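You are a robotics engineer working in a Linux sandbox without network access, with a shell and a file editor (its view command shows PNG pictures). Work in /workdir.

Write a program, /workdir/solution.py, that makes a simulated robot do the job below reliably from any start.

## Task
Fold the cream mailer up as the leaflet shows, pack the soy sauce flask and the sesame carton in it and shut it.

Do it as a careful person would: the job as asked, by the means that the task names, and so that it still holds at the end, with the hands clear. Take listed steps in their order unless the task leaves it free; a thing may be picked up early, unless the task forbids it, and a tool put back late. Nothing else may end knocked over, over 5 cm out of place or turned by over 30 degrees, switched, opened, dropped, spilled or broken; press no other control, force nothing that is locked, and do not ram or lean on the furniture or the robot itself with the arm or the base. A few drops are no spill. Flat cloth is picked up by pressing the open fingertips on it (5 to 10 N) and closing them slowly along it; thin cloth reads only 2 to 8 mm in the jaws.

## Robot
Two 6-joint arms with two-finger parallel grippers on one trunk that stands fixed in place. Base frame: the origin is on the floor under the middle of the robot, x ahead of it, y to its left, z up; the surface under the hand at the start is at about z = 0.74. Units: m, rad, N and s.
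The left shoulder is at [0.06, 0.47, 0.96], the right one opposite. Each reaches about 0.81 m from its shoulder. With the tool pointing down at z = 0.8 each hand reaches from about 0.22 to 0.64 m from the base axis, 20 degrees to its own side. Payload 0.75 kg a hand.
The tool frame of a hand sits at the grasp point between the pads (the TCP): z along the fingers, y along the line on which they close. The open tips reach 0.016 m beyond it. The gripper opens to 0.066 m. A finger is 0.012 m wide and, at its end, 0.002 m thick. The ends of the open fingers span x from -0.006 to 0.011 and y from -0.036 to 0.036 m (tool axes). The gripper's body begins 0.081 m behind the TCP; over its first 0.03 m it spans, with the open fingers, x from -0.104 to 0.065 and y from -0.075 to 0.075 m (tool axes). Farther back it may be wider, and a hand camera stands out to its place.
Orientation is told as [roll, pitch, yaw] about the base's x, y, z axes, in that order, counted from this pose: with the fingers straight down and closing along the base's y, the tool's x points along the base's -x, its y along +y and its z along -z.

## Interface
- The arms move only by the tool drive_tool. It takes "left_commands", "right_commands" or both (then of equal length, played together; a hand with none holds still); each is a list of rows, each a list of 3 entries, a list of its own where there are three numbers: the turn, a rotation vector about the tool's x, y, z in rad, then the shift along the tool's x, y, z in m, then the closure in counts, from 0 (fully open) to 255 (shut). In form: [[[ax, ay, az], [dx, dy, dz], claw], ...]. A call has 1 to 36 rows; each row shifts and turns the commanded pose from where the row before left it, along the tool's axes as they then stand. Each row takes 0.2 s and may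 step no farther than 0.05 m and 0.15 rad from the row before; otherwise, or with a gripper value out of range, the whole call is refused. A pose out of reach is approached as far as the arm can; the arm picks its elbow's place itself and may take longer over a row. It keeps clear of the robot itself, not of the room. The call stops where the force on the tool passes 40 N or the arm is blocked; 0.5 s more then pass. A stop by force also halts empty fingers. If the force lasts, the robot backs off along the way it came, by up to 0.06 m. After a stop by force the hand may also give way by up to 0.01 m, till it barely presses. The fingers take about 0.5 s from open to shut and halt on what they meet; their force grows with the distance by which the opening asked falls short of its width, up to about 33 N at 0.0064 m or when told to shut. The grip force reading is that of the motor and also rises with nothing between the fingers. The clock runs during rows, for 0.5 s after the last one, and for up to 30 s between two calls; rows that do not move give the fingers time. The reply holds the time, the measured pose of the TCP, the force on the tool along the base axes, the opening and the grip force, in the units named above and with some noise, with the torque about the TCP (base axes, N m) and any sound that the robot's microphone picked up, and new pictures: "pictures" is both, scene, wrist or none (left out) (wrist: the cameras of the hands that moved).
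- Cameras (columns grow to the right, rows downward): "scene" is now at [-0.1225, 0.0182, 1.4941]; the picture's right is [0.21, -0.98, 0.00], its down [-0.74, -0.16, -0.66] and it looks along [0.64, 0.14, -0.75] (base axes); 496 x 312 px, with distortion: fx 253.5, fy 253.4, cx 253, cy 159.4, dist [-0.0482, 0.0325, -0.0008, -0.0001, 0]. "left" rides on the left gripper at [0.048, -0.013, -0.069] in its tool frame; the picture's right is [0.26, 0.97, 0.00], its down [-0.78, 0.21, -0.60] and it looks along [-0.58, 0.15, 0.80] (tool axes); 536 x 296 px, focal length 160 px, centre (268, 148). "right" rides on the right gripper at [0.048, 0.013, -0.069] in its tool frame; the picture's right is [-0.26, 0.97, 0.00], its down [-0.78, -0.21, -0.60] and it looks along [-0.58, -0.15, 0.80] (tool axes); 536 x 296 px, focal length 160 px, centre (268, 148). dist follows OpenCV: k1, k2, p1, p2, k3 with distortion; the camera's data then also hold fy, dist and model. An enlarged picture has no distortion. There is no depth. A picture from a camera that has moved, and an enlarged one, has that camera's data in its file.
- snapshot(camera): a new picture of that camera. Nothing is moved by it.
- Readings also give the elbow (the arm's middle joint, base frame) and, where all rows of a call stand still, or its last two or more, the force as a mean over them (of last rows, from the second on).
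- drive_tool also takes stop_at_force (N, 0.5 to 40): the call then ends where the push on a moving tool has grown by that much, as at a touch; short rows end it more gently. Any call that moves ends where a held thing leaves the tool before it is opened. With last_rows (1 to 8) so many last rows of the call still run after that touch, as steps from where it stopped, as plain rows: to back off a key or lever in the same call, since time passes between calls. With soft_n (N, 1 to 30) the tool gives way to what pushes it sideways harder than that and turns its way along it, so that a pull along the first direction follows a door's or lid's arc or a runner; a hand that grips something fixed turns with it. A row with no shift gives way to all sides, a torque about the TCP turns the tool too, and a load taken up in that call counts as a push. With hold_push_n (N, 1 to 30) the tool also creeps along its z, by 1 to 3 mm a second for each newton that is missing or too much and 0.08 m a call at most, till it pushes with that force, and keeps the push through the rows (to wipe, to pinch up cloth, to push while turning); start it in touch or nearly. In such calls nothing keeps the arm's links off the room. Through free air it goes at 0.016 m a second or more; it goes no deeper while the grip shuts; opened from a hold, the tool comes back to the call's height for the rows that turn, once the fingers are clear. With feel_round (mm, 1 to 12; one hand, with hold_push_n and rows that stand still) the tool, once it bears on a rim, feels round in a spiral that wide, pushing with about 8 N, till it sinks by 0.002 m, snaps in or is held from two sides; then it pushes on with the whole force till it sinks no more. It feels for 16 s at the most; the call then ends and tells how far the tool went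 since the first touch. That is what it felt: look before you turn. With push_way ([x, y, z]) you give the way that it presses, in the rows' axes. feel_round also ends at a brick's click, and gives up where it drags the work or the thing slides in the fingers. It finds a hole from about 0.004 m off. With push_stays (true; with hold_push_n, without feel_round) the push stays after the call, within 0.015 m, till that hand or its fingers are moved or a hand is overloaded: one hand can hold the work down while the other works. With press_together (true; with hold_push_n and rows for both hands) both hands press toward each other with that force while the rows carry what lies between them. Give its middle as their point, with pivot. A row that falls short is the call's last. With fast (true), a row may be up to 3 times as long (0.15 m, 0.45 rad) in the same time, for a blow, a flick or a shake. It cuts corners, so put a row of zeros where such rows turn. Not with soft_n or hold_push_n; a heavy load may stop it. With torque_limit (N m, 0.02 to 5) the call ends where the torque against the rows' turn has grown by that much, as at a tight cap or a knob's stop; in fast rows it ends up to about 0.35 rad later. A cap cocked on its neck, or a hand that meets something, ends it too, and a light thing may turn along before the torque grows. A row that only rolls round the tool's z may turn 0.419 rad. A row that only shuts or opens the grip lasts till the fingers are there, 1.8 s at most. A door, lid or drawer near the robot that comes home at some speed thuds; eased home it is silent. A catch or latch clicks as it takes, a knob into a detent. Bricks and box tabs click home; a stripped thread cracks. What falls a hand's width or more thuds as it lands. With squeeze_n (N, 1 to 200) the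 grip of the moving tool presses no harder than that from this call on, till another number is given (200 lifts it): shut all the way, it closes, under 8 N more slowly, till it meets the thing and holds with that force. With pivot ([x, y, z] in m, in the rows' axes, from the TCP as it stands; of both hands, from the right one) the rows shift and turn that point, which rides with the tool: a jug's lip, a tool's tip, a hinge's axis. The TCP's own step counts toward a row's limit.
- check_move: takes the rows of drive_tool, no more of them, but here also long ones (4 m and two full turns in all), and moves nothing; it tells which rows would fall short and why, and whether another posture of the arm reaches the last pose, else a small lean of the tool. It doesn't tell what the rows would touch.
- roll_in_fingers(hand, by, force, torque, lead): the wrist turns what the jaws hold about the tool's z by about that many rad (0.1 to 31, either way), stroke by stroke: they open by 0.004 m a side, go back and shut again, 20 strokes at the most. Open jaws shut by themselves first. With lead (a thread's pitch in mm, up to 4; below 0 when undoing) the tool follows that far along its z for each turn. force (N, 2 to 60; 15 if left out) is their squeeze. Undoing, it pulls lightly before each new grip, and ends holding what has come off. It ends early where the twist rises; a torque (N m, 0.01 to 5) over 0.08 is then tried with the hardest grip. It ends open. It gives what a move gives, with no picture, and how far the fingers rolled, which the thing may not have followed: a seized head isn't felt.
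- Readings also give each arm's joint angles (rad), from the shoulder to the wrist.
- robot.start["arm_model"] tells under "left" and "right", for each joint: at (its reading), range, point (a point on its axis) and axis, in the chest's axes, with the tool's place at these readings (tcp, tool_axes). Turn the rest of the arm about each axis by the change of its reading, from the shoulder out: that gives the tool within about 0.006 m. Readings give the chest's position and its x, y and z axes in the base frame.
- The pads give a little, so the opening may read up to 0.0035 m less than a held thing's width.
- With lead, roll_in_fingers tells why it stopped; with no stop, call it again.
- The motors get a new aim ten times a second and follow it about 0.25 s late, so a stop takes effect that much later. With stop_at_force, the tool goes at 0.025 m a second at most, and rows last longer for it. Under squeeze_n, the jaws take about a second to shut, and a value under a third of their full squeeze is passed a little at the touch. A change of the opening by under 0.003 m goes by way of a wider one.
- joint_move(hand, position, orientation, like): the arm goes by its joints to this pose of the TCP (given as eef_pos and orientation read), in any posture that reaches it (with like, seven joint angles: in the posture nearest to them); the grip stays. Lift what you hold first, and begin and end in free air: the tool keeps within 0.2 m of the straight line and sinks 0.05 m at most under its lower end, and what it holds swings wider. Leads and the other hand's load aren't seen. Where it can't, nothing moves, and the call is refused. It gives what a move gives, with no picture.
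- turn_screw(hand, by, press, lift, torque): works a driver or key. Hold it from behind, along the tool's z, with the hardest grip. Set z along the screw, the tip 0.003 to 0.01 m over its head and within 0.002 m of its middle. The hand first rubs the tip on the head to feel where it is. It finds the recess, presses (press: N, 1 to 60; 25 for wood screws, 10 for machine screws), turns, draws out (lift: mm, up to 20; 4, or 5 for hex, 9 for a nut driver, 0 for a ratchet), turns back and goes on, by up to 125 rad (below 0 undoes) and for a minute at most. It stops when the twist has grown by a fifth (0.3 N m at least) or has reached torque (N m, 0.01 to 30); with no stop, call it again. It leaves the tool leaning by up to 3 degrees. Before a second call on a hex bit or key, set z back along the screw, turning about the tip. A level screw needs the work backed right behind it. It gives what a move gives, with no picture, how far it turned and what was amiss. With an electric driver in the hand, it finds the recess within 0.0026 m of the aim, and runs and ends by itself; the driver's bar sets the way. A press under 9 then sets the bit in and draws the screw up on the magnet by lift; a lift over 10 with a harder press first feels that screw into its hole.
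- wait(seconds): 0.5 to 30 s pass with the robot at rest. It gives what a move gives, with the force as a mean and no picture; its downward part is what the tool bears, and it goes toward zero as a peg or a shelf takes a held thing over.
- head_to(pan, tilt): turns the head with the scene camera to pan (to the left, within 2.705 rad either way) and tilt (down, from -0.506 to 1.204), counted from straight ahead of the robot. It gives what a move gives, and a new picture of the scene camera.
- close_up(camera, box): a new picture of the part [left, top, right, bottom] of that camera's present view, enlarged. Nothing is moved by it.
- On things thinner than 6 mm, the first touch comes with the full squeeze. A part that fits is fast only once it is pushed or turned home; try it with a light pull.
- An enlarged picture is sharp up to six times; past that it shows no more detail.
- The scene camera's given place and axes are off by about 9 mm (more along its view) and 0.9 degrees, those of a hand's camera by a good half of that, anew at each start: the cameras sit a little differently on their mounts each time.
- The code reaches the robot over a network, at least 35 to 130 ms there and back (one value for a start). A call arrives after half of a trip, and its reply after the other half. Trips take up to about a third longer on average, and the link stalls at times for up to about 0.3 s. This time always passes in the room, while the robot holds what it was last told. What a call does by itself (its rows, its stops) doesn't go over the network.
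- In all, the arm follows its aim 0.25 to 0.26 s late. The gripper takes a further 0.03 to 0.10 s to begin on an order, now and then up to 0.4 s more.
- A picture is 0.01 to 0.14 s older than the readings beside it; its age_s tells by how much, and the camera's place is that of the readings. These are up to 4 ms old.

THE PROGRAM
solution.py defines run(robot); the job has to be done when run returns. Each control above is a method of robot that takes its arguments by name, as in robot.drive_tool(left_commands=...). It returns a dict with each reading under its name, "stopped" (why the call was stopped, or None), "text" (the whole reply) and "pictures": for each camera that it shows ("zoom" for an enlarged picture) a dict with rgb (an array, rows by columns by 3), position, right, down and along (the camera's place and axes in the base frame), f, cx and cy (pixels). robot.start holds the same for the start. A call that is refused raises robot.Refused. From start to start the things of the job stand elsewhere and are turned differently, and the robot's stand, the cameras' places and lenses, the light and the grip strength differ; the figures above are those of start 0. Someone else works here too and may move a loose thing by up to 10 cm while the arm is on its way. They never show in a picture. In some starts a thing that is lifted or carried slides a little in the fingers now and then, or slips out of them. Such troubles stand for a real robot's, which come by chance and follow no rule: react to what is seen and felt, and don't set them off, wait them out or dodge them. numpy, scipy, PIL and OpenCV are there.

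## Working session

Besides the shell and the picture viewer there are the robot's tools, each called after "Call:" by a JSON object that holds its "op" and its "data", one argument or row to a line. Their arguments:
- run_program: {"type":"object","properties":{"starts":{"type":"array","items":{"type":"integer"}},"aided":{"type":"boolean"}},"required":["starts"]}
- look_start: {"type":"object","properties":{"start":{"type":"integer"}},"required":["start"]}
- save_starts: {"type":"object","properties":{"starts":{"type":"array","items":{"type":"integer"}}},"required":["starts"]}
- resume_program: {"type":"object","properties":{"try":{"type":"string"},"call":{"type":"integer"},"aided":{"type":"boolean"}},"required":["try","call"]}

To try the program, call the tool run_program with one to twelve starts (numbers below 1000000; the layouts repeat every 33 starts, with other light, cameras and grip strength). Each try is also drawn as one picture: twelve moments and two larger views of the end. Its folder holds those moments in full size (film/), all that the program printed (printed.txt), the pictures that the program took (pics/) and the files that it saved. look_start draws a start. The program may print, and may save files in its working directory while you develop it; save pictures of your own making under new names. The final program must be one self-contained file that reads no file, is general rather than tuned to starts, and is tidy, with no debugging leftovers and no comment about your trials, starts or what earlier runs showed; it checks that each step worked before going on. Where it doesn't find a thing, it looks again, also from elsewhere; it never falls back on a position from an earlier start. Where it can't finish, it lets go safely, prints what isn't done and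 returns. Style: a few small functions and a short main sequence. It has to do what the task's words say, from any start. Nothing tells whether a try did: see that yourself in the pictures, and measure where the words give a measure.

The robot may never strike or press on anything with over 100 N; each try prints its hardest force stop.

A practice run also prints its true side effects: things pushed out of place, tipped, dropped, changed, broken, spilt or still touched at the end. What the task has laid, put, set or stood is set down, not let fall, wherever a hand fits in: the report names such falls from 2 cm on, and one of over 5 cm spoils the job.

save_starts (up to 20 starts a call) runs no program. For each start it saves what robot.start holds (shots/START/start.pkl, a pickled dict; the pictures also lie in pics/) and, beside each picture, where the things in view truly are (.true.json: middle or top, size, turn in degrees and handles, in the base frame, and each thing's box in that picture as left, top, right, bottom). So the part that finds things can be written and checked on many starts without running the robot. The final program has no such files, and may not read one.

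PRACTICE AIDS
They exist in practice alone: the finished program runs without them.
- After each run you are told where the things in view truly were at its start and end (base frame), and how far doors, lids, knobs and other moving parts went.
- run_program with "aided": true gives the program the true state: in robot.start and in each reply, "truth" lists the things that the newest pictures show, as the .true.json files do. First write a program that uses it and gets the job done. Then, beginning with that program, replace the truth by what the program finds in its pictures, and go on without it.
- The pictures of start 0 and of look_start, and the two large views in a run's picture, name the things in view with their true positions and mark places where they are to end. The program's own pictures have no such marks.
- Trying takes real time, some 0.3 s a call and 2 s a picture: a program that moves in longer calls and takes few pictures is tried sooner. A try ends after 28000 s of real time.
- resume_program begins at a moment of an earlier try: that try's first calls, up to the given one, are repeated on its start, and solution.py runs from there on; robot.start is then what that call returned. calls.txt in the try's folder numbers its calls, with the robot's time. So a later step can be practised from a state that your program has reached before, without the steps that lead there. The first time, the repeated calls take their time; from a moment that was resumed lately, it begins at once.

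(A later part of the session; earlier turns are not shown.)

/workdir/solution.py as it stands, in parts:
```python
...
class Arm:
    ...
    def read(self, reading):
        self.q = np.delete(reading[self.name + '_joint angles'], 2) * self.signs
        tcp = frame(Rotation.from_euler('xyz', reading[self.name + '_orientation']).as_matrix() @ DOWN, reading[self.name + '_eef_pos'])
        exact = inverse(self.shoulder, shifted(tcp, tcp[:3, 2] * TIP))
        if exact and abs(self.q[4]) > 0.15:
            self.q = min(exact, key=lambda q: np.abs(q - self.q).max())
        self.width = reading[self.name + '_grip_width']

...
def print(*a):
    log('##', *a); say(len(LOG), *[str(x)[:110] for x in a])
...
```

View /tmp/b.png

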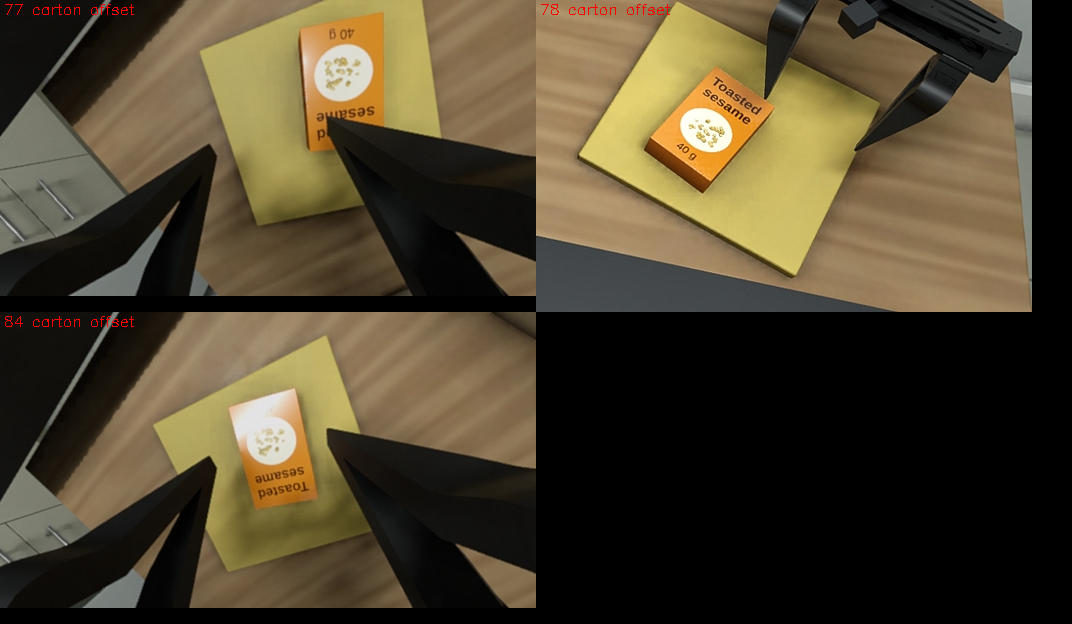

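View /tmp/a.png

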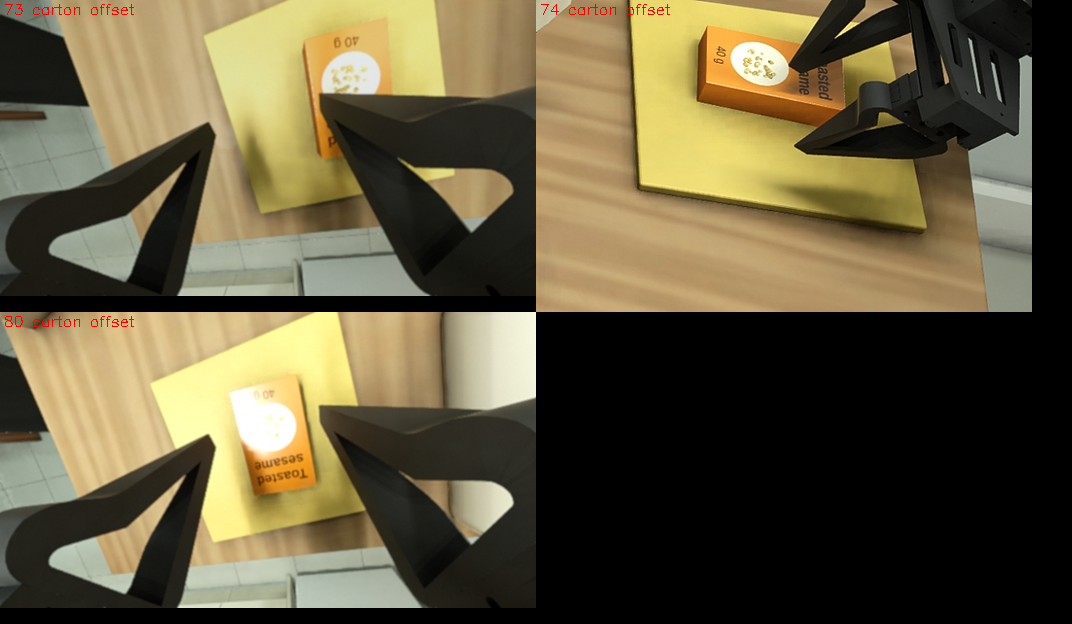

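```bash
cd /workdir; ./build.sh; wc solution.py; awk 'length>140' solution.py | wc -l; python3 -m pyflakes solution.py 2>&1 | head; python3 - <<'E'
import ast,re
src=open('solution.py').read()
t=ast.parse(src)
names=set()
for n in ast.walk(t):
    if isinstance(n,(ast.FunctionDef,ast.ClassDef)): names.add(n.name)
for n in t.body:
    if isinstance(n,ast.Assign):
        for x in n.targets:
            for y in ast.walk(x):
                if isinstance(y,ast.Name): names.add(y.id)
for n in sorted(names):
    if len(re.findall(r'\b'+n+r'\b',src))<2: print('unused',n)
E
cat dev/head.py dev/model.py dev/vision.py dev/track.py
```

```text
 1713 10503 80451 solution.py
0
python3.13: No module named pyflakes
unused __getitem__
"""Folds the cream mailer, packs the soy sauce flask and the sesame carton in it and shuts it.

A model of the blank, with an angle for each crease, is fitted to the pictures before and after each step.
All moves of the hands are given in that model's frame."""
import contextlib
import itertools
import re

import cv2
import numpy as np
from scipy.optimize import least_squares
from scipy.spatial.transform import Rotation

TABLE = 0.74
AHEAD, LEFT, UP = np.eye(3)
DOWN = np.diag([-1.0, 1.0, -1.0])
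SIDES = {'left': 1, 'right': -1}
ENDS = {'back': 1, 'front': -1}


class Failed(Exception):
    """A step did not work."""


def require(condition, trouble):
    if not condition:
        raise Failed(trouble)


# ---------------------------------------------------------------- geometry

def unit(v):
    v = np.asarray(v, float)
    return v / np.linalg.norm(v)


def turn(rotvec):
    return cv2.Rodrigues(np.asarray(rotvec, float))[0]


def rotvec(R):
    return Rotation.from_matrix(R).as_rotvec()


def rx(a):
    c, s = np.cos(a), np.sin(a)
    return np.array([[1, 0, 0], [0, c, -s], [0, s, c]])


def ry(a):
    c, s = np.cos(a), np.sin(a)
    return np.array([[c, 0, s], [0, 1, 0], [-s, 0, c]])


def rz(a):
    c, s = np.cos(a), np.sin(a)
    return np.array([[c, -s, 0], [s, c, 0], [0, 0, 1]])


def frame(R=np.eye(3), p=(0, 0, 0)):
    T = np.eye(4)
    T[:3, :3], T[:3, 3] = R, p
    return T


def apply(T, points):
    return np.asarray(points, float) @ T[:3, :3].T + T[:3, 3]


def planar(x, y, heading):
    return frame(rz(heading), (x, y, TABLE))


def heading_of(T):
    return np.arctan2(T[1, 0], T[0, 0])


def levelled(T):
    """The pose set down on the table."""
    return planar(*T[:2, 3], heading_of(T))


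def tool(p, along, camera_side):
    """Fingertip pose at p: the fingers point `along`, the hand's camera lies toward `camera_side`."""
    z = unit(along)
    x = unit(camera_side - z * np.dot(camera_side, z))
    return frame(np.column_stack([x, np.cross(z, x), z]), p)


def shifted(T, by):
    return frame(T[:3, :3], T[:3, 3] + by)


def backed(T, distance):
    return shifted(T, -distance * T[:3, 2])


def between(A, B, t):
    R = A[:3, :3] @ turn(t * rotvec(A[:3, :3].T @ B[:3, :3]))
    return frame(R, A[:3, 3] + t * (B[:3, 3] - A[:3, 3]))


def gap(A, B):
    return np.linalg.norm(A[:3, 3] - B[:3, 3]), np.linalg.norm(rotvec(A[:3, :3].T @ B[:3, :3]))


def lean(degrees, toward):
    """A direction that leans this far from straight down, toward the given bearing (degrees)."""
    a, b = np.radians(degrees), np.radians(toward)
    return np.array([np.sin(a) * np.cos(b), np.sin(a) * np.sin(b), -np.cos(a)])


# ---------------------------------------------------------------- the mailer
# Its frame: origin on the table under the floor's middle, x toward the lid, y to the left, z up.

def mirrored(outline):
    return [(x, -y) for x, y in reversed(outline)]


def whole(half):
    return half + mirrored(half)


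def make_panels():
    """name: (parent, a point on the crease, the crease's axis, outline in the flat blank)"""
    ear = [(0.0622, 0.095), (0.0622, 0.145), (0.0664, 0.1494), (0.1074, 0.1494), (0.1216, 0.1246), (0.1234, 0.095)]
    panels = {
        'floor': (None, (0, 0), (1, 0), whole([(-0.059, 0.0982), (0.059, 0.0982)])),
        'front': ('floor', (-0.059, 0), (0, 1),
                  whole([(-0.1146, 0.002), (-0.118, 0.008), (-0.1254, 0.011), (-0.1254, 0.095), (-0.059, 0.095)])),
        'back': ('floor', (0.059, 0), (0, -1), whole([(0.059, 0.095), (0.1259, 0.095)])),
        'lid': ('back', (0.1259, 0), (0, -1), whole([(0.1259, 0.087), (0.2406, 0.087)])),
        'flap': ('lid', (0.2406, 0), (0, -1), whole([(0.2406, 0.0822), (0.2806, 0.0822), (0.2886, 0.0802), (0.295, 0.076),
                                                     (0.2994, 0.0698), (0.3016, 0.0602)])),
    }
    for side, s in SIDES.items():
        for name, parent, y, outline in (
            ('front ear', 'front', 0.095, [(-x, y) for x, y in reversed(ear)]),
            ('back ear', 'back', 0.095, ear),
            ('outer', 'floor', 0.0982, [(-0.0595, 0.0982), (-0.0603, 0.1653), (0.0603, 0.1653), (0.0595, 0.0982)]),
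            ('top', side + ' outer', 0.1653, [(-0.0559, 0.1653), (-0.0558, 0.1722), (0.0558, 0.1722), (0.0559, 0.1653)]),
            ('inner', side + ' top', 0.1722, [(-0.0558, 0.1722), (-0.0532, 0.2362), (0.0532, 0.2362), (0.0558, 0.1722)]),
            ('wing', 'lid', 0.087, [(0.1292, 0.087), (0.1306, 0.0966), (0.134, 0.105), (0.141, 0.1154), (0.151, 0.1256),
                                    (0.1674, 0.138), (0.1776, 0.1446), (0.214, 0.1446), (0.2346, 0.087)]),
        ):
            panels[f'{side} {name}'] = parent, (0, s * y), (s, 0), outline if s > 0 else mirrored(outline)
    return panels


def within(outline, point):
    return cv2.pointPolygonTest(np.float32(outline) * 1000, tuple(1000.0 * np.asarray(point)), False) >= 0


def rectangle(x0, y0, x1, y1):
    return [(x0, y1), (x1, y1), (x1, y0), (x0, y0)]


def around(loop, step=0.006):
    """Points along a clockwise outline, each with its outward normal."""
    loop = np.array(loop)
    for a, b in zip(loop, np.roll(loop, -1, 0)):
        length = np.linalg.norm(b - a)
        count = int(length / step + 0.3)
        for t in (np.arange(count) + 0.5) / max(count, 1):
            yield a + t * (b - a), np.array([a[1] - b[1], b[0] - a[0]]) / length


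def is_card(point):
    return any(within(panel[3], point) for panel in PANELS.values()) and not any(within(slot, point) for slot in SLOTS)


CARD, EAR_ROOT, EAR_TIP = 0.003, 0.095, 0.1494
PANELS = make_panels()
SLOTS = [rectangle(x - 0.0125, y - 0.0026, x + 0.0125, y + 0.0026) for x in (-0.031, 0.031) for y in (-0.0916, 0.0916)]
EDGES = ([(name, *edge) for name, panel in PANELS.items() for edge in around(panel[3])] +
         [('floor', point, -normal) for slot in SLOTS for point, normal in around(slot)])
RIM = [(name, point, normal) for name, point, normal in EDGES if not is_card(point + 0.004 * normal)]


def folded(angles):
    """For each panel, the transform from the flat blank to where it is with the creases at these angles (degrees)."""
    frames = {None: np.eye(4)}
    for name, (parent, point, axis, _) in PANELS.items():
        R, p = turn(np.radians(angles.get(name, 0)) * np.array([*axis, 0])), np.array([*point, CARD / 2])
        frames[name] = frames[parent] @ frame(R, p - R @ p)
    return frames


# ---------------------------------------------------------------- cameras

class Camera:
    """A picture with the pose and lens that it was taken with."""

    def __init__(self, picture, pose=None):
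        self.rgb = picture['rgb']
        self.size = np.array(self.rgb.shape[1::-1])
        self.focal = np.array([picture['f'], picture.get('fy', picture['f'])])
        self.centre = np.array([picture['cx'], picture['cy']])
        self.dist = picture.get('dist')
        axes = np.column_stack([picture['right'], picture['down'], picture['along']])
        self.pose = frame(Rotation.from_matrix(axes).as_matrix(), picture['position']) if pose is None else pose

    def project(self, points, pose=None):
        pose = self.pose if pose is None else pose
        d = (np.asarray(points, float) - pose[:3, 3]) @ pose[:3, :3]
        xy = d[..., :2] / np.maximum(d[..., 2:], 0.01)
        if self.dist is not None:
            r2 = np.minimum((xy ** 2).sum(-1, keepdims=True), 3)
            xy = xy * (1 + self.dist[0] * r2 + self.dist[1] * r2 ** 2)
        return xy * self.focal + self.centre

    def sees(self, pixels, margin=3):
        return np.all((pixels > margin) & (pixels < self.size - 1 - margin), -1)

    def sample(self, pixels):
        return cv2.remap(self.rgb.astype(np.float32), np.float32(pixels), None, cv2.INTER_LINEAR)


def edge_normals(camera, pose, points, tangents, outward):
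    """The pixels of points on edges, and the edges' outward normals in the picture."""
    pixels = camera.project(points, pose)
    along = camera.project(points + 0.001 * tangents, pose) - pixels
    normals = along[:, ::-1] * (-1, 1) / np.maximum(np.linalg.norm(along, axis=1, keepdims=True), 1e-9)
    return pixels, normals * np.sign(((camera.project(points + 0.001 * outward, pose) - pixels) * normals).sum(1, keepdims=True))


def find_edges(camera, pose, points, tangents, outward, reach):
    """Where the card's bright edge lies near each model point: pixels, their normals, and which were found."""
    pixels, normals = edge_normals(camera, pose, points, tangents, outward)
    steps = np.arange(-reach - 3, reach + 3.01, 0.5)
    colours = camera.sample(pixels[:, None] + steps[None, :, None] * normals[:, None])
    drop = cv2.GaussianBlur(colours[:, :-2, 2] - colours[:, 2:, 2], (5, 1), 1.0)
    k, i = drop[:, 5:-5].argmax(1) + 5, np.arange(len(points))
    before, peak, after = drop[i, k - 1], drop[i, k], drop[i, k + 1]
    offset = steps[k + 1] + 0.5 * np.clip(0.5 * (before - after) / np.minimum(before - 2 * peak + after, -1e-6), -1, 1)
    found = pixels + offset[:, None] * normals
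    beyond = colours[i, np.minimum(k + 7, len(steps) - 1)].max(1)
    return found, normals, (peak > 10) & (beyond > 45) & camera.sees(found)


def flat_rim(T):
    """The flat blank's edge points, their tangents and outward normals, for the mailer pose T."""
    points = apply(T, [(*p, CARD) for _, p, _ in RIM])
    outward = np.array([(*n, 0) for _, _, n in RIM]) @ T[:3, :3].T
    return points, np.cross(UP, outward), outward


def fit_rim(cameras, model, x, spread, reaches):
    """Adjust the parameters x so that the model's edges lie on those in the pictures.

    model(x) gives, for each picture, the camera's pose and the edge points, tangents and normals.
    Returns x and, for each picture, how many points fit."""
    origin = np.array(x, float)
    for reach in reaches:
        found = [find_edges(c, *m, reach) for c, m in zip(cameras, model(x))]

        def misses(x):
            return [((c.project(m[1][ok], m[0]) - pixels[ok]) * normals[ok]).sum(1)
                    for c, m, (pixels, normals, ok) in zip(cameras, model(x), found)]

        def costs(x):
            miss = np.concatenate(misses(x)) / (reach / 5)
            return np.r_[np.sign(miss) * np.sqrt(np.log1p(miss ** 2)), (x - origin) / spread]

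        x = least_squares(costs, x, x_scale=spread, max_nfev=8).x
    return x, [int((np.abs(m) < 0.8).sum()) for m in misses(x)]


def nudged(pose, x):
    return frame(turn(x[3:6]) @ pose[:3, :3], pose[:3, 3] + x[:3])


def rough_offset(cameras, mailer):
    """About how far from its supposed place these pictures show the pale, flat blank on the wood."""
    points, _, outward = flat_rim(mailer)
    shifts, score = np.array([(*xy, 0) for xy in itertools.product(np.linspace(-0.08, 0.08, 17), repeat=2)]), 0
    for camera in cameras:
        inner, outer = (camera.sample(camera.project(points + d * outward + shifts[:, None])) + 4 for d in (-0.015, 0.015))
        paler = np.clip(np.log(inner / outer) @ (-1, 0, 1), -0.4, 0.4)
        score += (paler * (np.minimum(inner, outer)[..., 0] > 60)).sum(1)
    return shifts[score.argmax()]


def locate_camera(camera, mailer, offset):
    """How many edge points fit a hand camera's picture of the flat blank, and its pose. The blank may seem to lie off by the offset."""
    rim, best = flat_rim(mailer), (0, camera.pose)
    for guess in itertools.product((0 * offset, -offset), np.r_[np.zeros((1, 3)), 0.06 * np.eye(3), -0.06 * np.eye(3)]):
        x, (count,) = fit_rim([camera], lambda x: [(nudged(camera.pose, x), *rim)], np.concatenate(guess),
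                              np.array([0.01] * 3 + [0.04] * 3), (20, 12, 8, 5, 3, 2))
        if count > best[0]:
            best = count, nudged(camera.pose, x)
    return best


# ---------------------------------------------------------------- following the mailer as it is folded

def make_layout():
    """The flat blank as a map, a cell a millimetre: the number of the panel there, or 0."""
    layout = np.zeros((800, 800), np.uint8)
    for number, outline in [*enumerate((panel[3] for panel in PANELS.values()), 1), *((0, slot) for slot in SLOTS)]:
        cv2.fillPoly(layout, [np.int32(np.round(16 * (1000 * np.array(outline)[:, ::-1] + 400)))], number, shift=4)
    return layout


LAYOUT = make_layout()


def first_hits(eye, points, frames):
    """Along the ray from the eye through each point: where card is first met (1 at the point), and how well that face is lit."""
    depth, light = np.full(len(points), np.inf), np.full(len(points), -1.0)
    for number, name in enumerate(PANELS, 1):
        origin, ends = (apply(np.linalg.inv(frames[name]), p) for p in (eye, points))
        t = (CARD * (origin[2] > 0) - origin[2]) / (ends[:, 2] - origin[2])
        cells = np.clip(np.round(1000 * (origin + t[:, None] * (ends - origin)) + 400), 0, 799).astype(int)
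        nearer = (LAYOUT[cells[:, 0], cells[:, 1]] == number) & (t > 0) & (t < depth)
        depth[nearer], light[nearer] = t[nearer], np.sign(origin[2]) * frames[name][2, 2]
    return depth, light


class Outline:
    """The edges that a camera sees on the mailer in about this state, each with its brighter side inward."""

    def __init__(self, camera, M, angles):
        frames, eye = folded(angles), apply(np.linalg.inv(M), camera.pose[:3, 3])
        self.panels, flat, normals = (np.array(column) for column in zip(*EDGES))
        facing = {name: apply(np.linalg.inv(T), eye) for name, T in frames.items()}
        sight = np.array([facing[name] for name in self.panels])
        self.points, self.normals = np.c_[flat, CARD * (sight[:, 2] > 0)], np.c_[normals, np.zeros(len(flat))]
        points, _, outward = self.at(np.eye(4), angles)
        (depth, inside), (beyond, outside) = (first_hits(eye, points + d * outward, frames) for d in (-0.002, 0.003))
        slant = ((sight - self.points) * self.normals).sum(1)
        darker = outside > inside
        keep = ((np.abs(depth - 1) < 0.002) & (np.abs(inside - outside) > 0.45) & (np.abs(sight[:, 2]) > 0.2 * np.abs(slant)) &
                (beyond > np.where(darker, 1.02, 0.995)) & ((inside > 0.4) | (points[:, 2] > 0.01)))
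        self.points[darker & (slant > 0), 2] = CARD - self.points[darker & (slant > 0), 2]
        self.points += 0.001 * self.normals * np.char.endswith(self.panels, 'top')[:, None]
        self.normals[darker] *= -1
        self.panels, self.points, self.normals = self.panels[keep], self.points[keep], self.normals[keep]

    def at(self, M, angles):
        """The points, their tangents and outward normals."""
        frames = folded(angles)
        T = M @ np.array([frames[name] for name in self.panels])
        flat = self.points, np.cross(UP, self.normals), self.normals
        points, tangents, outward = (np.einsum('nij,nj->ni', T[:, :3, :3], v) for v in flat)
        return points + T[:, :3, 3], tangents, outward


class Contrast:
    """The edges in a picture, blurred for a search in steps of this size near this point.

    `tone` weighs the three colours; the darkest `floor` percent of the picture count as plain."""

    def __init__(self, camera, point, step, floor=0, tone=(0, 0, 1)):
        self.camera, self.step = camera, step
        span = step * camera.focal[0] / np.linalg.norm(point - camera.pose[:3, 3])
        shades = np.float32(np.log(np.maximum(camera.rgb, np.percentile(camera.rgb, floor, (0, 1))) + 15) @ tone)
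        slopes = np.dstack(np.gradient(cv2.GaussianBlur(shades, (0, 0), 0.6 * span))[::-1])
        self.slopes = slopes / (np.linalg.norm(slopes, axis=2, keepdims=True) + 0.07 / span)

    def match(self, edges, shifts=np.zeros((1, 3))):
        """How well each edge point is borne out (-1 to 1), for each of the shifts."""
        pixels = np.float32(self.camera.project(edges[0] + shifts[:, None]))
        return -(cv2.remap(self.slopes, pixels, None, cv2.INTER_LINEAR) * edge_normals(self.camera, self.camera.pose, *edges)[1]).sum(2)

    def search(self, edges_at, pose, reach, sweep, radius):
        """The best match on a grid around the pose, for a thing of this radius, and the pose there."""
        grid = np.arange(-round(reach / self.step), round(reach / self.step) + 1) * self.step
        shifts = np.array([(x, y, 0) for x in grid for y in grid])
        found = []
        for angle in np.linspace(-sweep, sweep, 2 * int(radius * sweep / self.step) + 1):
            T = pose @ frame(rz(angle))
            scores = self.match(edges_at(T), shifts).mean(1)
            found.append((scores.max(), shifted(T, shifts[scores.argmax()])))
        return max(found, key=lambda match: match[0])


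def fit_mailer(camera, M, angles, loose, tipped):
    """Adjust the pose and the loose creases to the picture. Returns them and the share of edge points that fit."""
    def state(x):
        return nudged(M, x), {**angles, **dict(zip(loose, x[6:]))}

    x = np.r_[np.zeros(6), [angles[name] for name in loose]]
    give = 1 if tipped else 0.01
    spread = np.r_[0.002, 0.002, 0.001 * give, 0.01 * give, 0.01 * give, 0.02, [2.0] * len(loose)]
    for reaches in ((8, 5), (4, 3, 2)):
        outline = Outline(camera, *state(x))
        x, (count,) = fit_rim([camera], lambda x: [(camera.pose, *outline.at(*state(x)))], x, spread, reaches)
    M, angles = state(x)
    pixels, normals = edge_normals(camera, camera.pose, *outline.at(M, angles))
    clear = camera.sees(pixels) & (camera.sample(np.stack([pixels - 2 * normals, pixels + 2 * normals], 1))[..., 0].min(1) > 45)
    return M, angles, count / max(clear.sum(), 60)


def scan_crease(contrast, M, angles, name):
    """The angle of one crease that best explains the picture."""
    def score(angle):
        state = {**angles, name: angle}
        return (contrast.match(Outline(contrast.camera, M, state).at(M, state)) - 0.2).sum() + 3 * (angle == angles[name])

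    step = 2.5 if name in ('back', 'lid') else 5
    return max([angles[name], *np.arange(-10, 116, step)], key=score)


class Mailer:
    """What is known of the mailer: its pose, and the angles of the creases that have been bent."""

    def __init__(self, rig, pose):
        self.rig, self.pose, self.angles, self.locked = rig, pose, {}, set()

    def __getitem__(self, crease):
        return self.angles.get(crease, 0)

    def bend(self, crease):
        """The crease's angle, or 0 where that is too small to be told from flat."""
        return self[crease] * (self[crease] > 15)

    def expect(self, angles=(), pose=None, lock=False):
        """Take note of what a step should have brought about. Locked creases are no longer measured."""
        self.angles.update(angles)
        self.locked.update(angles if lock else ())
        self.pose = self.pose if pose is None else pose

    def picture(self, margin):
        corners = [(x, y, z) for x in (-0.1 - margin, 0.1 + margin) for y in (-0.2 - margin, 0.2 + margin) for z in (0, 0.2)]
        return self.rig.zoom(apply(self.pose, corners), 0)

    def locate(self, camera, reach, sweep, step, doubtful, tipped):
        angles = {**dict.fromkeys(doubtful, 0), **self.angles}
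        contrast, outline = Contrast(camera, self.pose[:3, 3], step, 35), Outline(camera, self.pose, angles)
        _, pose = contrast.search(lambda T: outline.at(T, angles), self.pose, reach, sweep, 0.12)
        if tipped and doubtful:
            pose = fit_mailer(camera, pose, angles, [], tipped)[0]
        for name in doubtful:
            angles[name] = scan_crease(contrast, pose, angles, name)
        pose, angles, share = fit_mailer(camera, pose, angles, [name for name in angles if name not in self.locked], tipped)
        return frame(rz(heading_of(pose)), (*pose[:2, 3], self.pose[2, 3])), angles, share

    def look(self, *doubtful, held=False):
        """Find the mailer anew, near its last place or else farther off. The doubtful creases may stand at any angle."""
        known = self.pose, self.angles
        for enough, tipped in ((0.6, held), (0.52, True), (0.44, True)):
            pose, angles, share = self.locate(self.picture(0), 0.021, 0.13, 0.003, doubtful, tipped)
            if share > enough:
                self.pose, self.angles = pose, angles
                return pose
            self.pose, self.angles, _ = self.locate(self.picture(0.1), 0.13, 0.6, 0.006, doubtful, tipped)
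        self.pose, self.angles = known
        raise Failed('the mailer is not seen where and as it should be')
```

```bash
cd /workdir; cat dev/arm.py dev/calib.py
```

```text
# ---------------------------------------------------------------- arms

TIP = 0.016
WRIST_TO_TIP = 0.1997 + TIP
UPPER, UPPER_BEND, FOREARM = np.hypot(0.3, 0.05955), np.arctan2(0.05955, 0.3), 0.3
FLANGE = np.array([[0, 0, 1], [0, 1, 0], [-1, 0, 0.0]])
LOW = np.array([-3.0, -1.78, 0.06, -3.0, -1.80, -3.0])
HIGH = np.array([3.0, 1.19, 3.07, 3.0, 2.16, 3.0])
FRICTION = np.radians([0.1, 0.8, 0.5, 0.25, 0.2, 0.3])
SAG = np.radians([0.0, 0.15, 0.11, 0.7, 0.7, 0.0])
OPEN, SHUT = 0.066, 0.0
HAND = np.array([*itertools.product((-0.028, 0.028), (-0.075, 0.075), (-0.097, -0.125)),
                 *itertools.product((-0.104,), (-0.024, 0.024), (-0.1, -0.15)),
                 *itertools.product((0.065,), (-0.03, 0.03), (-0.083, -0.115))])
PLATFORM = np.array([0.19, 0.84])       # the robot's body reaches this far ahead and this high


def forward(shoulder, q):
    """Fingertip pose, elbow and wrist for the joint angles q."""
    R1 = rz(q[0]) @ ry(q[1])
    R2 = R1 @ ry(q[2] - np.pi / 2)
    elbow = shoulder + R1 @ (0.05955, 0, 0.3)
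    wrist = elbow + R2[:, 0] * FOREARM
    R = R2 @ rx(q[3]) @ ry(q[4]) @ rx(q[5]) @ FLANGE
    return frame(R, wrist + R[:, 2] * WRIST_TO_TIP), elbow, wrist


def inverse(shoulder, T):
    """The postures that give the fingertip pose T, joint limits aside."""
    d = T[:3, 3] - T[:3, 2] * WRIST_TO_TIP - shoulder
    span = np.linalg.norm(d)
    if span > UPPER + FOREARM - 0.004:
        return []
    q0 = np.arctan2(d[1], d[0])
    lift = np.arctan2(d[2], np.hypot(d[0], d[1])) + np.arccos((UPPER ** 2 + span ** 2 - FOREARM ** 2) / (2 * UPPER * span))
    bend = np.pi - np.arccos((UPPER ** 2 + FOREARM ** 2 - span ** 2) / (2 * UPPER * FOREARM))
    q1 = np.pi / 2 - lift - UPPER_BEND
    q2 = bend - lift + np.pi / 2 - q1
    M = (rz(q0) @ ry(q1 + q2 - np.pi / 2)).T @ T[:3, :3] @ FLANGE.T
    pitch = np.arccos(np.clip(M[0, 0], -1, 1))
    return [np.array([q0, q1, q2, np.arctan2(s * M[1, 0], -s * M[2, 0]), s * pitch, np.arctan2(s * M[0, 1], s * M[0, 2])])
            for s in (1, -1)]


def gravity(q, press=0.0):
    """The torque on each joint from the arm's weight, and from pressing down with the fingertips."""
    T, elbow, wrist = forward(np.zeros(3), q)
    across, along = rz(q[0])[:, 1], unit(wrist - elbow)
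    load = -press / 9.81
    hand = 0.81 * (T[:3, :3] @ (-0.018, 0, 0.095)) + load * (T[:3, 3] - wrist)
    fore = 0.73 * 0.185 * along + (0.81 + load) * (wrist - elbow) + hand
    upper = (0.79 * 0.65 + 1.54 + load) * elbow + fore
    pitch_axis = turn(along * q[3]) @ across
    return -9.81 * np.array([0] + [axis @ np.cross(m, UP) for axis, m in
                                   ((across, upper), (across, fore), (along, hand), (pitch_axis, hand))] + [0])


def claw(opening):
    return round(255 * (1 - opening / OPEN))


class Arm:
    """One arm with its calibration, its last readings and its standing command."""

    def __init__(self, name, reading):
        self.name, self.side = name, SIDES[name]
        self.shoulder = np.array([0.06, 0.47 * self.side, 0.96])
        self.signs = np.array([-self.side, 1, 1, -self.side, 1, -self.side])
        self.errors = np.zeros(15)      # joint zeros, shoulder shift, camera shift, camera turn
        self.opening, self.press, self.bias = OPEN, 0.0, 0.0
        self.rest = None                # while it bears something: the pose in which that is set down
        self.read(reading)
        T = forward(self.shoulder, self.q)[0]
        self.mount = np.linalg.inv(T) @ Camera(reading['pictures'][name]).pose
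        self.command = self.q.copy()
        self.lead = np.zeros(6)
        self.aim = self.pose

    def read(self, reading):
        self.q = np.delete(reading[self.name + '_joint angles'], 2) * self.signs
        tcp = frame(Rotation.from_euler('xyz', reading[self.name + '_orientation']).as_matrix() @ DOWN, reading[self.name + '_eef_pos'])
        exact = inverse(self.shoulder, shifted(tcp, tcp[:3, 2] * TIP))
        if exact and abs(self.q[4]) > 0.15:
            self.q = min(exact, key=lambda q: np.abs(q - self.q).max())
        self.width = reading[self.name + '_grip_width']

    def pose_at(self, q, errors=None):
        errors = self.errors if errors is None else errors
        return forward(self.shoulder + errors[6:9], q + errors[:6])[0]

    def camera_at(self, q, errors=None):
        errors = self.errors if errors is None else errors
        return self.pose_at(q, errors) @ self.mount @ frame(turn(errors[12:]), errors[9:12])

    @property
    def pose(self):
        return self.pose_at(self.q)

    def postures(self, T):
        """The readings, within the joints' limits, at which the fingertips are truly at T."""
        found = [q - self.errors[:6] for q in inverse(self.shoulder + self.errors[6:9], T)]
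        return [q for q in found if np.all(q > LOW) and np.all(q < HIGH)]

    def posture(self, T):
        found = [q for q in self.postures(T) if q[4] > 0]
        require(found, f'the {self.name} arm cannot reach {T[:3, 3].round(3)}')
        return found[0]

    def ease(self, T):
        """The least margin of T: to full stretch and the robot's body (in dm), to the joints' limits and a straight wrist (in rad)."""
        margins = [10 * (UPPER + FOREARM - 0.005 - np.linalg.norm(T[:3, 3] - T[:3, 2] * WRIST_TO_TIP - self.shoulder - self.errors[6:9]))]
        for q in inverse(self.shoulder + self.errors[6:9], T)[:1]:
            q -= self.errors[:6]
            hand = apply(forward(self.shoulder, q)[0], HAND)
            margins += [10 * (hand[:, ::2] - PLATFORM).max(1).min(), *(q - LOW), *(HIGH - q), q[4] - 0.15]
        return min(margins)

    def tcp(self, q):
        T = forward(self.shoulder, q)[0]
        return shifted(T, -TIP * T[:3, 2])

    def line(self, pose=None, opening=None, press=None):
        """The way from the present aim to a new one, as a function of 0..1. Wide turns follow the joints."""
        A, v, a = self.aim, self.opening, self.press
        B, w, b = (old if new is None else new for old, new in zip((A, v, a), (pose, opening, press)))
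        first = self.posture(A)
        last = self.posture(B)

        def point(t):
            T = between(A, B, t)
            if gap(A, B)[1] > 0.6:
                T[:3, :3] = self.pose_at(first + t * (last - first))[:3, :3]
            return T, v + t * (w - v), a + t * (b - a)
        return point

    def target(self, T, opening, press):
        """The command that takes the fingertips on to T, leading each joint by its friction and its load."""
        last, q = self.posture(self.aim), self.posture(T)
        require(np.abs(q - last).max() < 1.5, f'the {self.name} wrist would have to flip')
        free = np.array([1, not press, not press, 1, 1, 1])
        self.lead = np.clip(self.lead + 4 * free * (q - last), -FRICTION, FRICTION)
        self.aim, self.opening, self.press = T, opening, press
        return q + self.lead - SAG * gravity(q, press) + (self.bias, 0, 0, 0, 0, 0), opening

    def row(self, command, opening):
        step = np.linalg.inv(self.tcp(self.command)) @ self.tcp(command)
        self.command = command
        return [rotvec(step[:3, :3]).tolist(), step[:3, 3].tolist(), claw(opening)]


def at(pose=None, opening=None, press=None):
    """A way point; what is left out stays as it is."""
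    return pose, opening, press


PINCH, PINCHED = [at(opening=SHUT), at(), at()], 0.0012


class Rig:
    """Both arms and the cameras."""

    def __init__(self, robot):
        self.robot = robot
        self.left, self.right = Arm('left', robot.start), Arm('right', robot.start)
        self.arms = (self.left, self.right)
        self.scene = Camera(robot.start['pictures']['scene'])
        self.clicks = 0

    def note(self, reply):
        self.clicks += ' '.join(re.findall('heard:.*', reply['text'])).count('click')
        for arm in self.arms:
            arm.read(reply)
        return reply

    def wait(self, seconds):
        self.note(self.robot.wait(seconds=seconds))

    def view(self):
        """A new picture of the scene camera."""
        return Camera(self.robot.snapshot(camera='scene')['pictures']['scene'], self.scene.pose)

    def hand_view(self, arm):
        return Camera(self.robot.snapshot(camera=arm.name)['pictures'][arm.name], arm.camera_at(arm.q))

    def zoom(self, points, margin=4):
        """An enlarged picture of the points, by the scene camera."""
        wide, pixels = self.scene, self.scene.project(points)
        low, high = pixels.min(0) - margin, pixels.max(0) + margin
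        size = np.minimum(wide.size * max(((high - low) / wide.size).max(), 1 / 6), wide.size)
        low = np.clip((low + high - size) / 2, 0, wide.size - size)
        return Camera(self.robot.close_up(camera='scene', box=np.r_[low, low + size].astype(int).tolist())['pictures']['zoom'], wide.pose)

    def turn_head(self, point):
        d = point - self.scene.pose[:3, 3]
        reply = self.robot.head_to(pan=float(np.arctan2(d[1], d[0])), tilt=float(min(np.arctan2(-d[2], np.hypot(d[0], d[1])), 1.2)))
        self.scene = Camera(reply['pictures']['scene'])

    def jump(self, arm, T):
        """Go by the joints, through free air."""
        require(arm.postures(T), f'the {arm.name} arm cannot reach {T[:3, 3].round(3)}')
        q = max(arm.postures(T), key=lambda q: q[4])
        arm.lead = FRICTION * np.sign(q - arm.q)
        command = q + arm.lead - SAG * gravity(q)
        tcp = arm.tcp(command)
        reply = self.note(self.robot.joint_move(hand=arm.name, position=tcp[:3, 3].tolist(),
                                                orientation=Rotation.from_matrix(tcp[:3, :3] @ DOWN).as_euler('xyz').tolist(),
                                                like=np.insert(command * arm.signs, 2, 0).tolist()))
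        arm.command, arm.aim = command, T
        if reply['stopped']:
            self.slacken()
            raise Failed('a move was stopped: ' + reply['stopped'])

    def slacken(self):
        """Any stop leaves both arms commanded to where they are."""
        for arm in self.arms:
            arm.command = arm.q - SAG * gravity(arm.q)

    def back_off(self, arm, opening):
        """Open the jaws and draw the hand straight back, even from a pose at the end of the arm's reach."""
        rows = [[[0, 0, 0], [0, 0, -0.015 * (row > 1)], claw(opening)] for row in range(7)]
        self.note(self.robot.drive_tool(**{arm.name + '_commands': rows}))
        arm.command = arm.q - SAG * gravity(arm.q)
        arm.aim, arm.opening, arm.press = arm.pose, opening, 0.0

    def play(self, targets):
        """Send the arms' commands. Where it stops merely because a grip has run empty, the move is taken up again."""
        while any(targets.values()):
            rows = {arm.name + '_commands': [arm.row(*t) for t in some[:36]] for arm, some in targets.items()}
            reply = self.note(self.robot.drive_tool(**rows))
            stopped = ' '.join(re.findall('.*out of reach.*', reply['text'])) or reply['stopped']
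            if not stopped:
                targets = {arm: some[36:] for arm, some in targets.items()}
                continue
            count, row = max(map(len, targets.values())), re.search(r'row (\d+)', stopped)
            targets = {arm: targets.get(arm, [(arm.command, arm.opening)] * count)[int(row[1]) - 1 if row else 0:] for arm in self.arms}
            self.slacken()
            for arm, some in targets.items():
                command, opening = some[0]
                some[:0] = [(arm.command + t * (command - arm.command), opening) for t in (1 / 3, 2 / 3)]
            if 'left the tool' not in stopped:
                for arm, some in targets.items():
                    arm.opening, arm.press = some[0][1], 0.0
                raise Failed('a move was stopped: ' + stopped)

    def move(self, paths, step=0.025):
        """Take each arm through its way points, in step with the other."""
        rows = {arm: [] for arm in paths}
        for leg in range(max(len(path) for path in paths.values())):
            lines, count = {}, 1
            for arm, path in paths.items():
                point = path[leg] if leg < len(path) else at()
                lines[arm] = arm.line(*point) if isinstance(point, tuple) else arm.line(point)
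                samples = [lines[arm](t) for t in np.linspace(0, 1, 7)]
                for (A, _, a), (B, _, b) in zip(samples, samples[1:]):
                    count = max(count, int(np.ceil(6 * np.max(np.r_[gap(A, B), abs(b - a)] / (step, 0.125, 8.1)))))
            for arm, line in lines.items():
                rows[arm] += [arm.target(*line(t)) for t in np.arange(1, count + 1) / count]
        self.play(rows)

    def insist(self, arm, path):
        """Push through the way points one by one, making up for the soft waist joint's give."""
        for point in path:
            self.move({arm: [point]})
            arm.bias += np.clip(1.2 * (arm.posture(arm.aim)[0] - arm.q[0]), -0.03, 0.03)
            arm.bias = np.clip(arm.bias, -0.075, 0.075)

    def touch(self, arm, T, way=()):
        """Set the fingertips down gently at T. Returns how far from T they came to rest."""
        self.move({arm: [*way] + [shifted(T, height * UP) for height in (0.016, 0.007, 0.003, 0.001)] + [at(T, press=2)]})
        offset = arm.pose[:3, 3] - T[:3, 3]
        arm.aim = shifted(T, offset)
        return offset


def park(rig, arm):
    rig.jump(arm, tool((0.30, 0.45 * arm.side, 1.0), -UP, -AHEAD))


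def withdraw(arm, opening):
    """The way points on which a hand lets go and leaves the work."""
    return [at(opening=opening, press=0), at(), backed(arm.aim, 0.075), shifted(arm.aim, (-0.02, 0.2 * arm.side, 0.13))]


def let_go(rig):
    """From any state: set down what is borne, open the hands and take them away."""
    for arm in rig.arms:
        arm.aim, arm.bias = arm.pose, 0.0
    for arm in sorted(rig.arms, key=lambda arm: arm.rest is not None):
        if arm.rest is not None and arm.width > PINCHED:
            high = max(arm.aim[2, 3], arm.rest[2, 3] + 0.09)
            try_move(rig, arm, [shifted(T, (high - T[2, 3]) * UP) for T in (arm.aim, arm.rest)] + [arm.rest])
        arm.rest = None
        *back, away = withdraw(arm, min(arm.width + 0.025, OPEN))
        if not try_move(rig, arm, back):
            rig.back_off(arm, min(arm.width + 0.025, OPEN))
        try_move(rig, arm, [away])
        with contextlib.suppress(Failed, rig.robot.Refused):
            park(rig, arm)


def try_move(rig, arm, path):
    try:
        rig.move({arm: path})
        return True
    except (Failed, rig.robot.Refused):
        arm.aim = arm.pose
        return False


# ---------------------------------------------------------------- finding the blank, calibrating

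def top_view(camera, corner, size, pixel, height):
    """The picture laid out on a level plane: rows run along x, columns along y, from `corner`."""
    x, y = np.meshgrid(*(c + np.arange(0, s, pixel) for c, s in zip(corner, size)), indexing='ij')
    pixels = camera.project(np.dstack([x, y, np.full_like(x, height)]))
    return camera.sample(pixels), camera.sees(pixels, 0)


def search_blank(camera, pixel=0.004, radius=0.34):
    """The flat blank's best rough pose in a wide picture."""
    corner = np.array([-0.2, -0.8])
    view, seen = top_view(camera, corner, (1.3, 1.7), pixel, TABLE + CARD)
    bright = np.log(np.maximum(view[..., 2], 0.45 * np.percentile(view[seen][:, 2], 97)))
    best = -np.inf, None
    for heading in np.radians(np.arange(-90, 91, 2)):
        points, _, outward = flat_rim(planar(radius, radius, heading))
        kernel = np.zeros((int(2 * radius / pixel),) * 2, np.float32)
        for sign in (1, -1):
            np.add.at(kernel, tuple(np.round((points - sign * 0.006 * outward)[:, :2] / pixel).astype(int).T), sign)
        score = cv2.matchTemplate(np.float32(bright), kernel, cv2.TM_CCORR)
        if score.max() > best[0]:
            best = score.max(), planar(*(corner + radius + pixel * np.array(np.unravel_index(score.argmax(), score.shape))), heading)
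    return best[1]


def find_blank(rig):
    """Aim the head at the blank and find its pose. It then serves to correct the scene camera's tilt and height."""
    for glance in (None, (0.4, 0.1), (0.4, 0.4), (0.4, -0.2)):
        if glance:
            rig.turn_head(np.array([*glance, TABLE]))
        rig.turn_head(search_blank(rig.view())[:3, 3] - 0.1 * LEFT)
        wide = rig.scene
        M = search_blank(wide)
        x, _ = fit_rim([wide], lambda x: [(wide.pose, *flat_rim(planar(*x)))], np.r_[M[:2, 3], heading_of(M)],
                       np.array([0.01, 0.01, 0.03]), (5, 3, 2))
        M, rim = planar(*x), flat_rim(planar(*x))
        x, (count,) = fit_rim([rig.zoom(rim[0])], lambda x: [(nudged(wide.pose, x), *rim)], np.zeros(6),
                              np.array([0.01] * 3 + [0.02] * 3), (8, 5, 3, 2))
        if count > 0.5 * len(RIM):
            wide.pose = nudged(wide.pose, x)
            return M
    raise Failed('the flat mailer was not found')


def off_body(T):
    """The pose, moved ahead and up as far as it takes to keep the hand well off the robot's body."""
    T = shifted(T, max(PLATFORM[0] + 0.1 - T[0, 3], 0) * AHEAD)
    x, _, z = apply(T, HAND).T
    return shifted(T, np.max(PLATFORM[1] + 0.035 - z[x < PLATFORM[0] + 0.04], initial=0) * UP)


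def viewpoints(arm, M):
    """Varied poses from which the hand's camera sees the blank."""
    centre = M[:3, 3]
    toward = unit((centre - arm.shoulder) * (1, 1, 0))
    across = np.cross(UP, toward)
    for pitch, sway, roll, height in ((0.1, 0, 0, 0.10), (0.2, 0.5, -1.2, 0.07), (0.0, -0.5, 1.2, 0.07), (0.5, 0.45, 1.5, 0.07),
                                      (0.5, -0.45, -1.5, 0.07), (-0.2, 0, 0.7, 0.13), (0.35, 0, -0.5, 0.06)):
        along = unit(np.tan(pitch) * toward + np.tan(sway) * across - UP)
        above = tool(centre + height * UP, along, rz(roll) @ -toward)
        poses = [off_body(shifted(above, out * toward)) for out in np.arange(0.04, -0.4, -0.01)]
        yield from [T for T in poses if arm.postures(shifted(T, 0.03 * toward))][:1]


def fit_errors(arm, views):
    """The errors of the arm that best explain where its camera was, and how badly each view fits them."""
    spread = np.r_[np.radians([1.5, 1, 1, 4, 2, 4]), 0.02, 0.02, 0.01, [0.004] * 3, [0.01] * 3]

    def costs(errors):
        misses = [np.linalg.inv(pose) @ arm.camera_at(q, errors) for q, pose in views]
        return np.concatenate([errors / spread] + [np.r_[m[:3, 3] / 0.0006, rotvec(m[:3, :3]) / 0.003] for m in misses])

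    fit = least_squares(costs, np.zeros(15), x_scale=spread, loss='soft_l1')
    return fit.x, np.abs(fit.fun[15:]).reshape(-1, 6).max(1)


def calibrate(rig, box, arm):
    """Find the arm's joint zeros and its camera's seat from pictures of the flat blank. Pictures that do not agree are left out."""
    M, pictures = box.look(), {}
    for T in list(viewpoints(arm, M)):
        rig.jump(arm, T)
        pictures[rig.hand_view(arm)] = arm.q
    park(rig, arm)
    require(gap(M, box.look())[0] < 0.002, 'the mailer was moved')
    offset = rough_offset(pictures, M)
    located = [(q, *locate_camera(camera, M, offset)) for camera, q in pictures.items()]
    views = [(q, pose) for q, count, pose in located if count > 60]
    while len(views) >= 4:
        errors, misfits = fit_errors(arm, views)
        if misfits.max() < 8:
            arm.errors = errors
            arm.aim = arm.pose
            return
        del views[misfits.argmax()]
    raise Failed(f'the {arm.name} hand does not see the mailer well')


def correct_scene(rig, box, arm):
    """What the calibrated arm's shoulder seems to be off by is the scene camera's own error: take it out."""
    offset = arm.errors[6:9] * (1, 1, 0)
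    rig.scene.pose, box.pose, arm.aim = (shifted(T, -offset) for T in (rig.scene.pose, box.pose, arm.aim))
    arm.errors[6:9] -= offset
```

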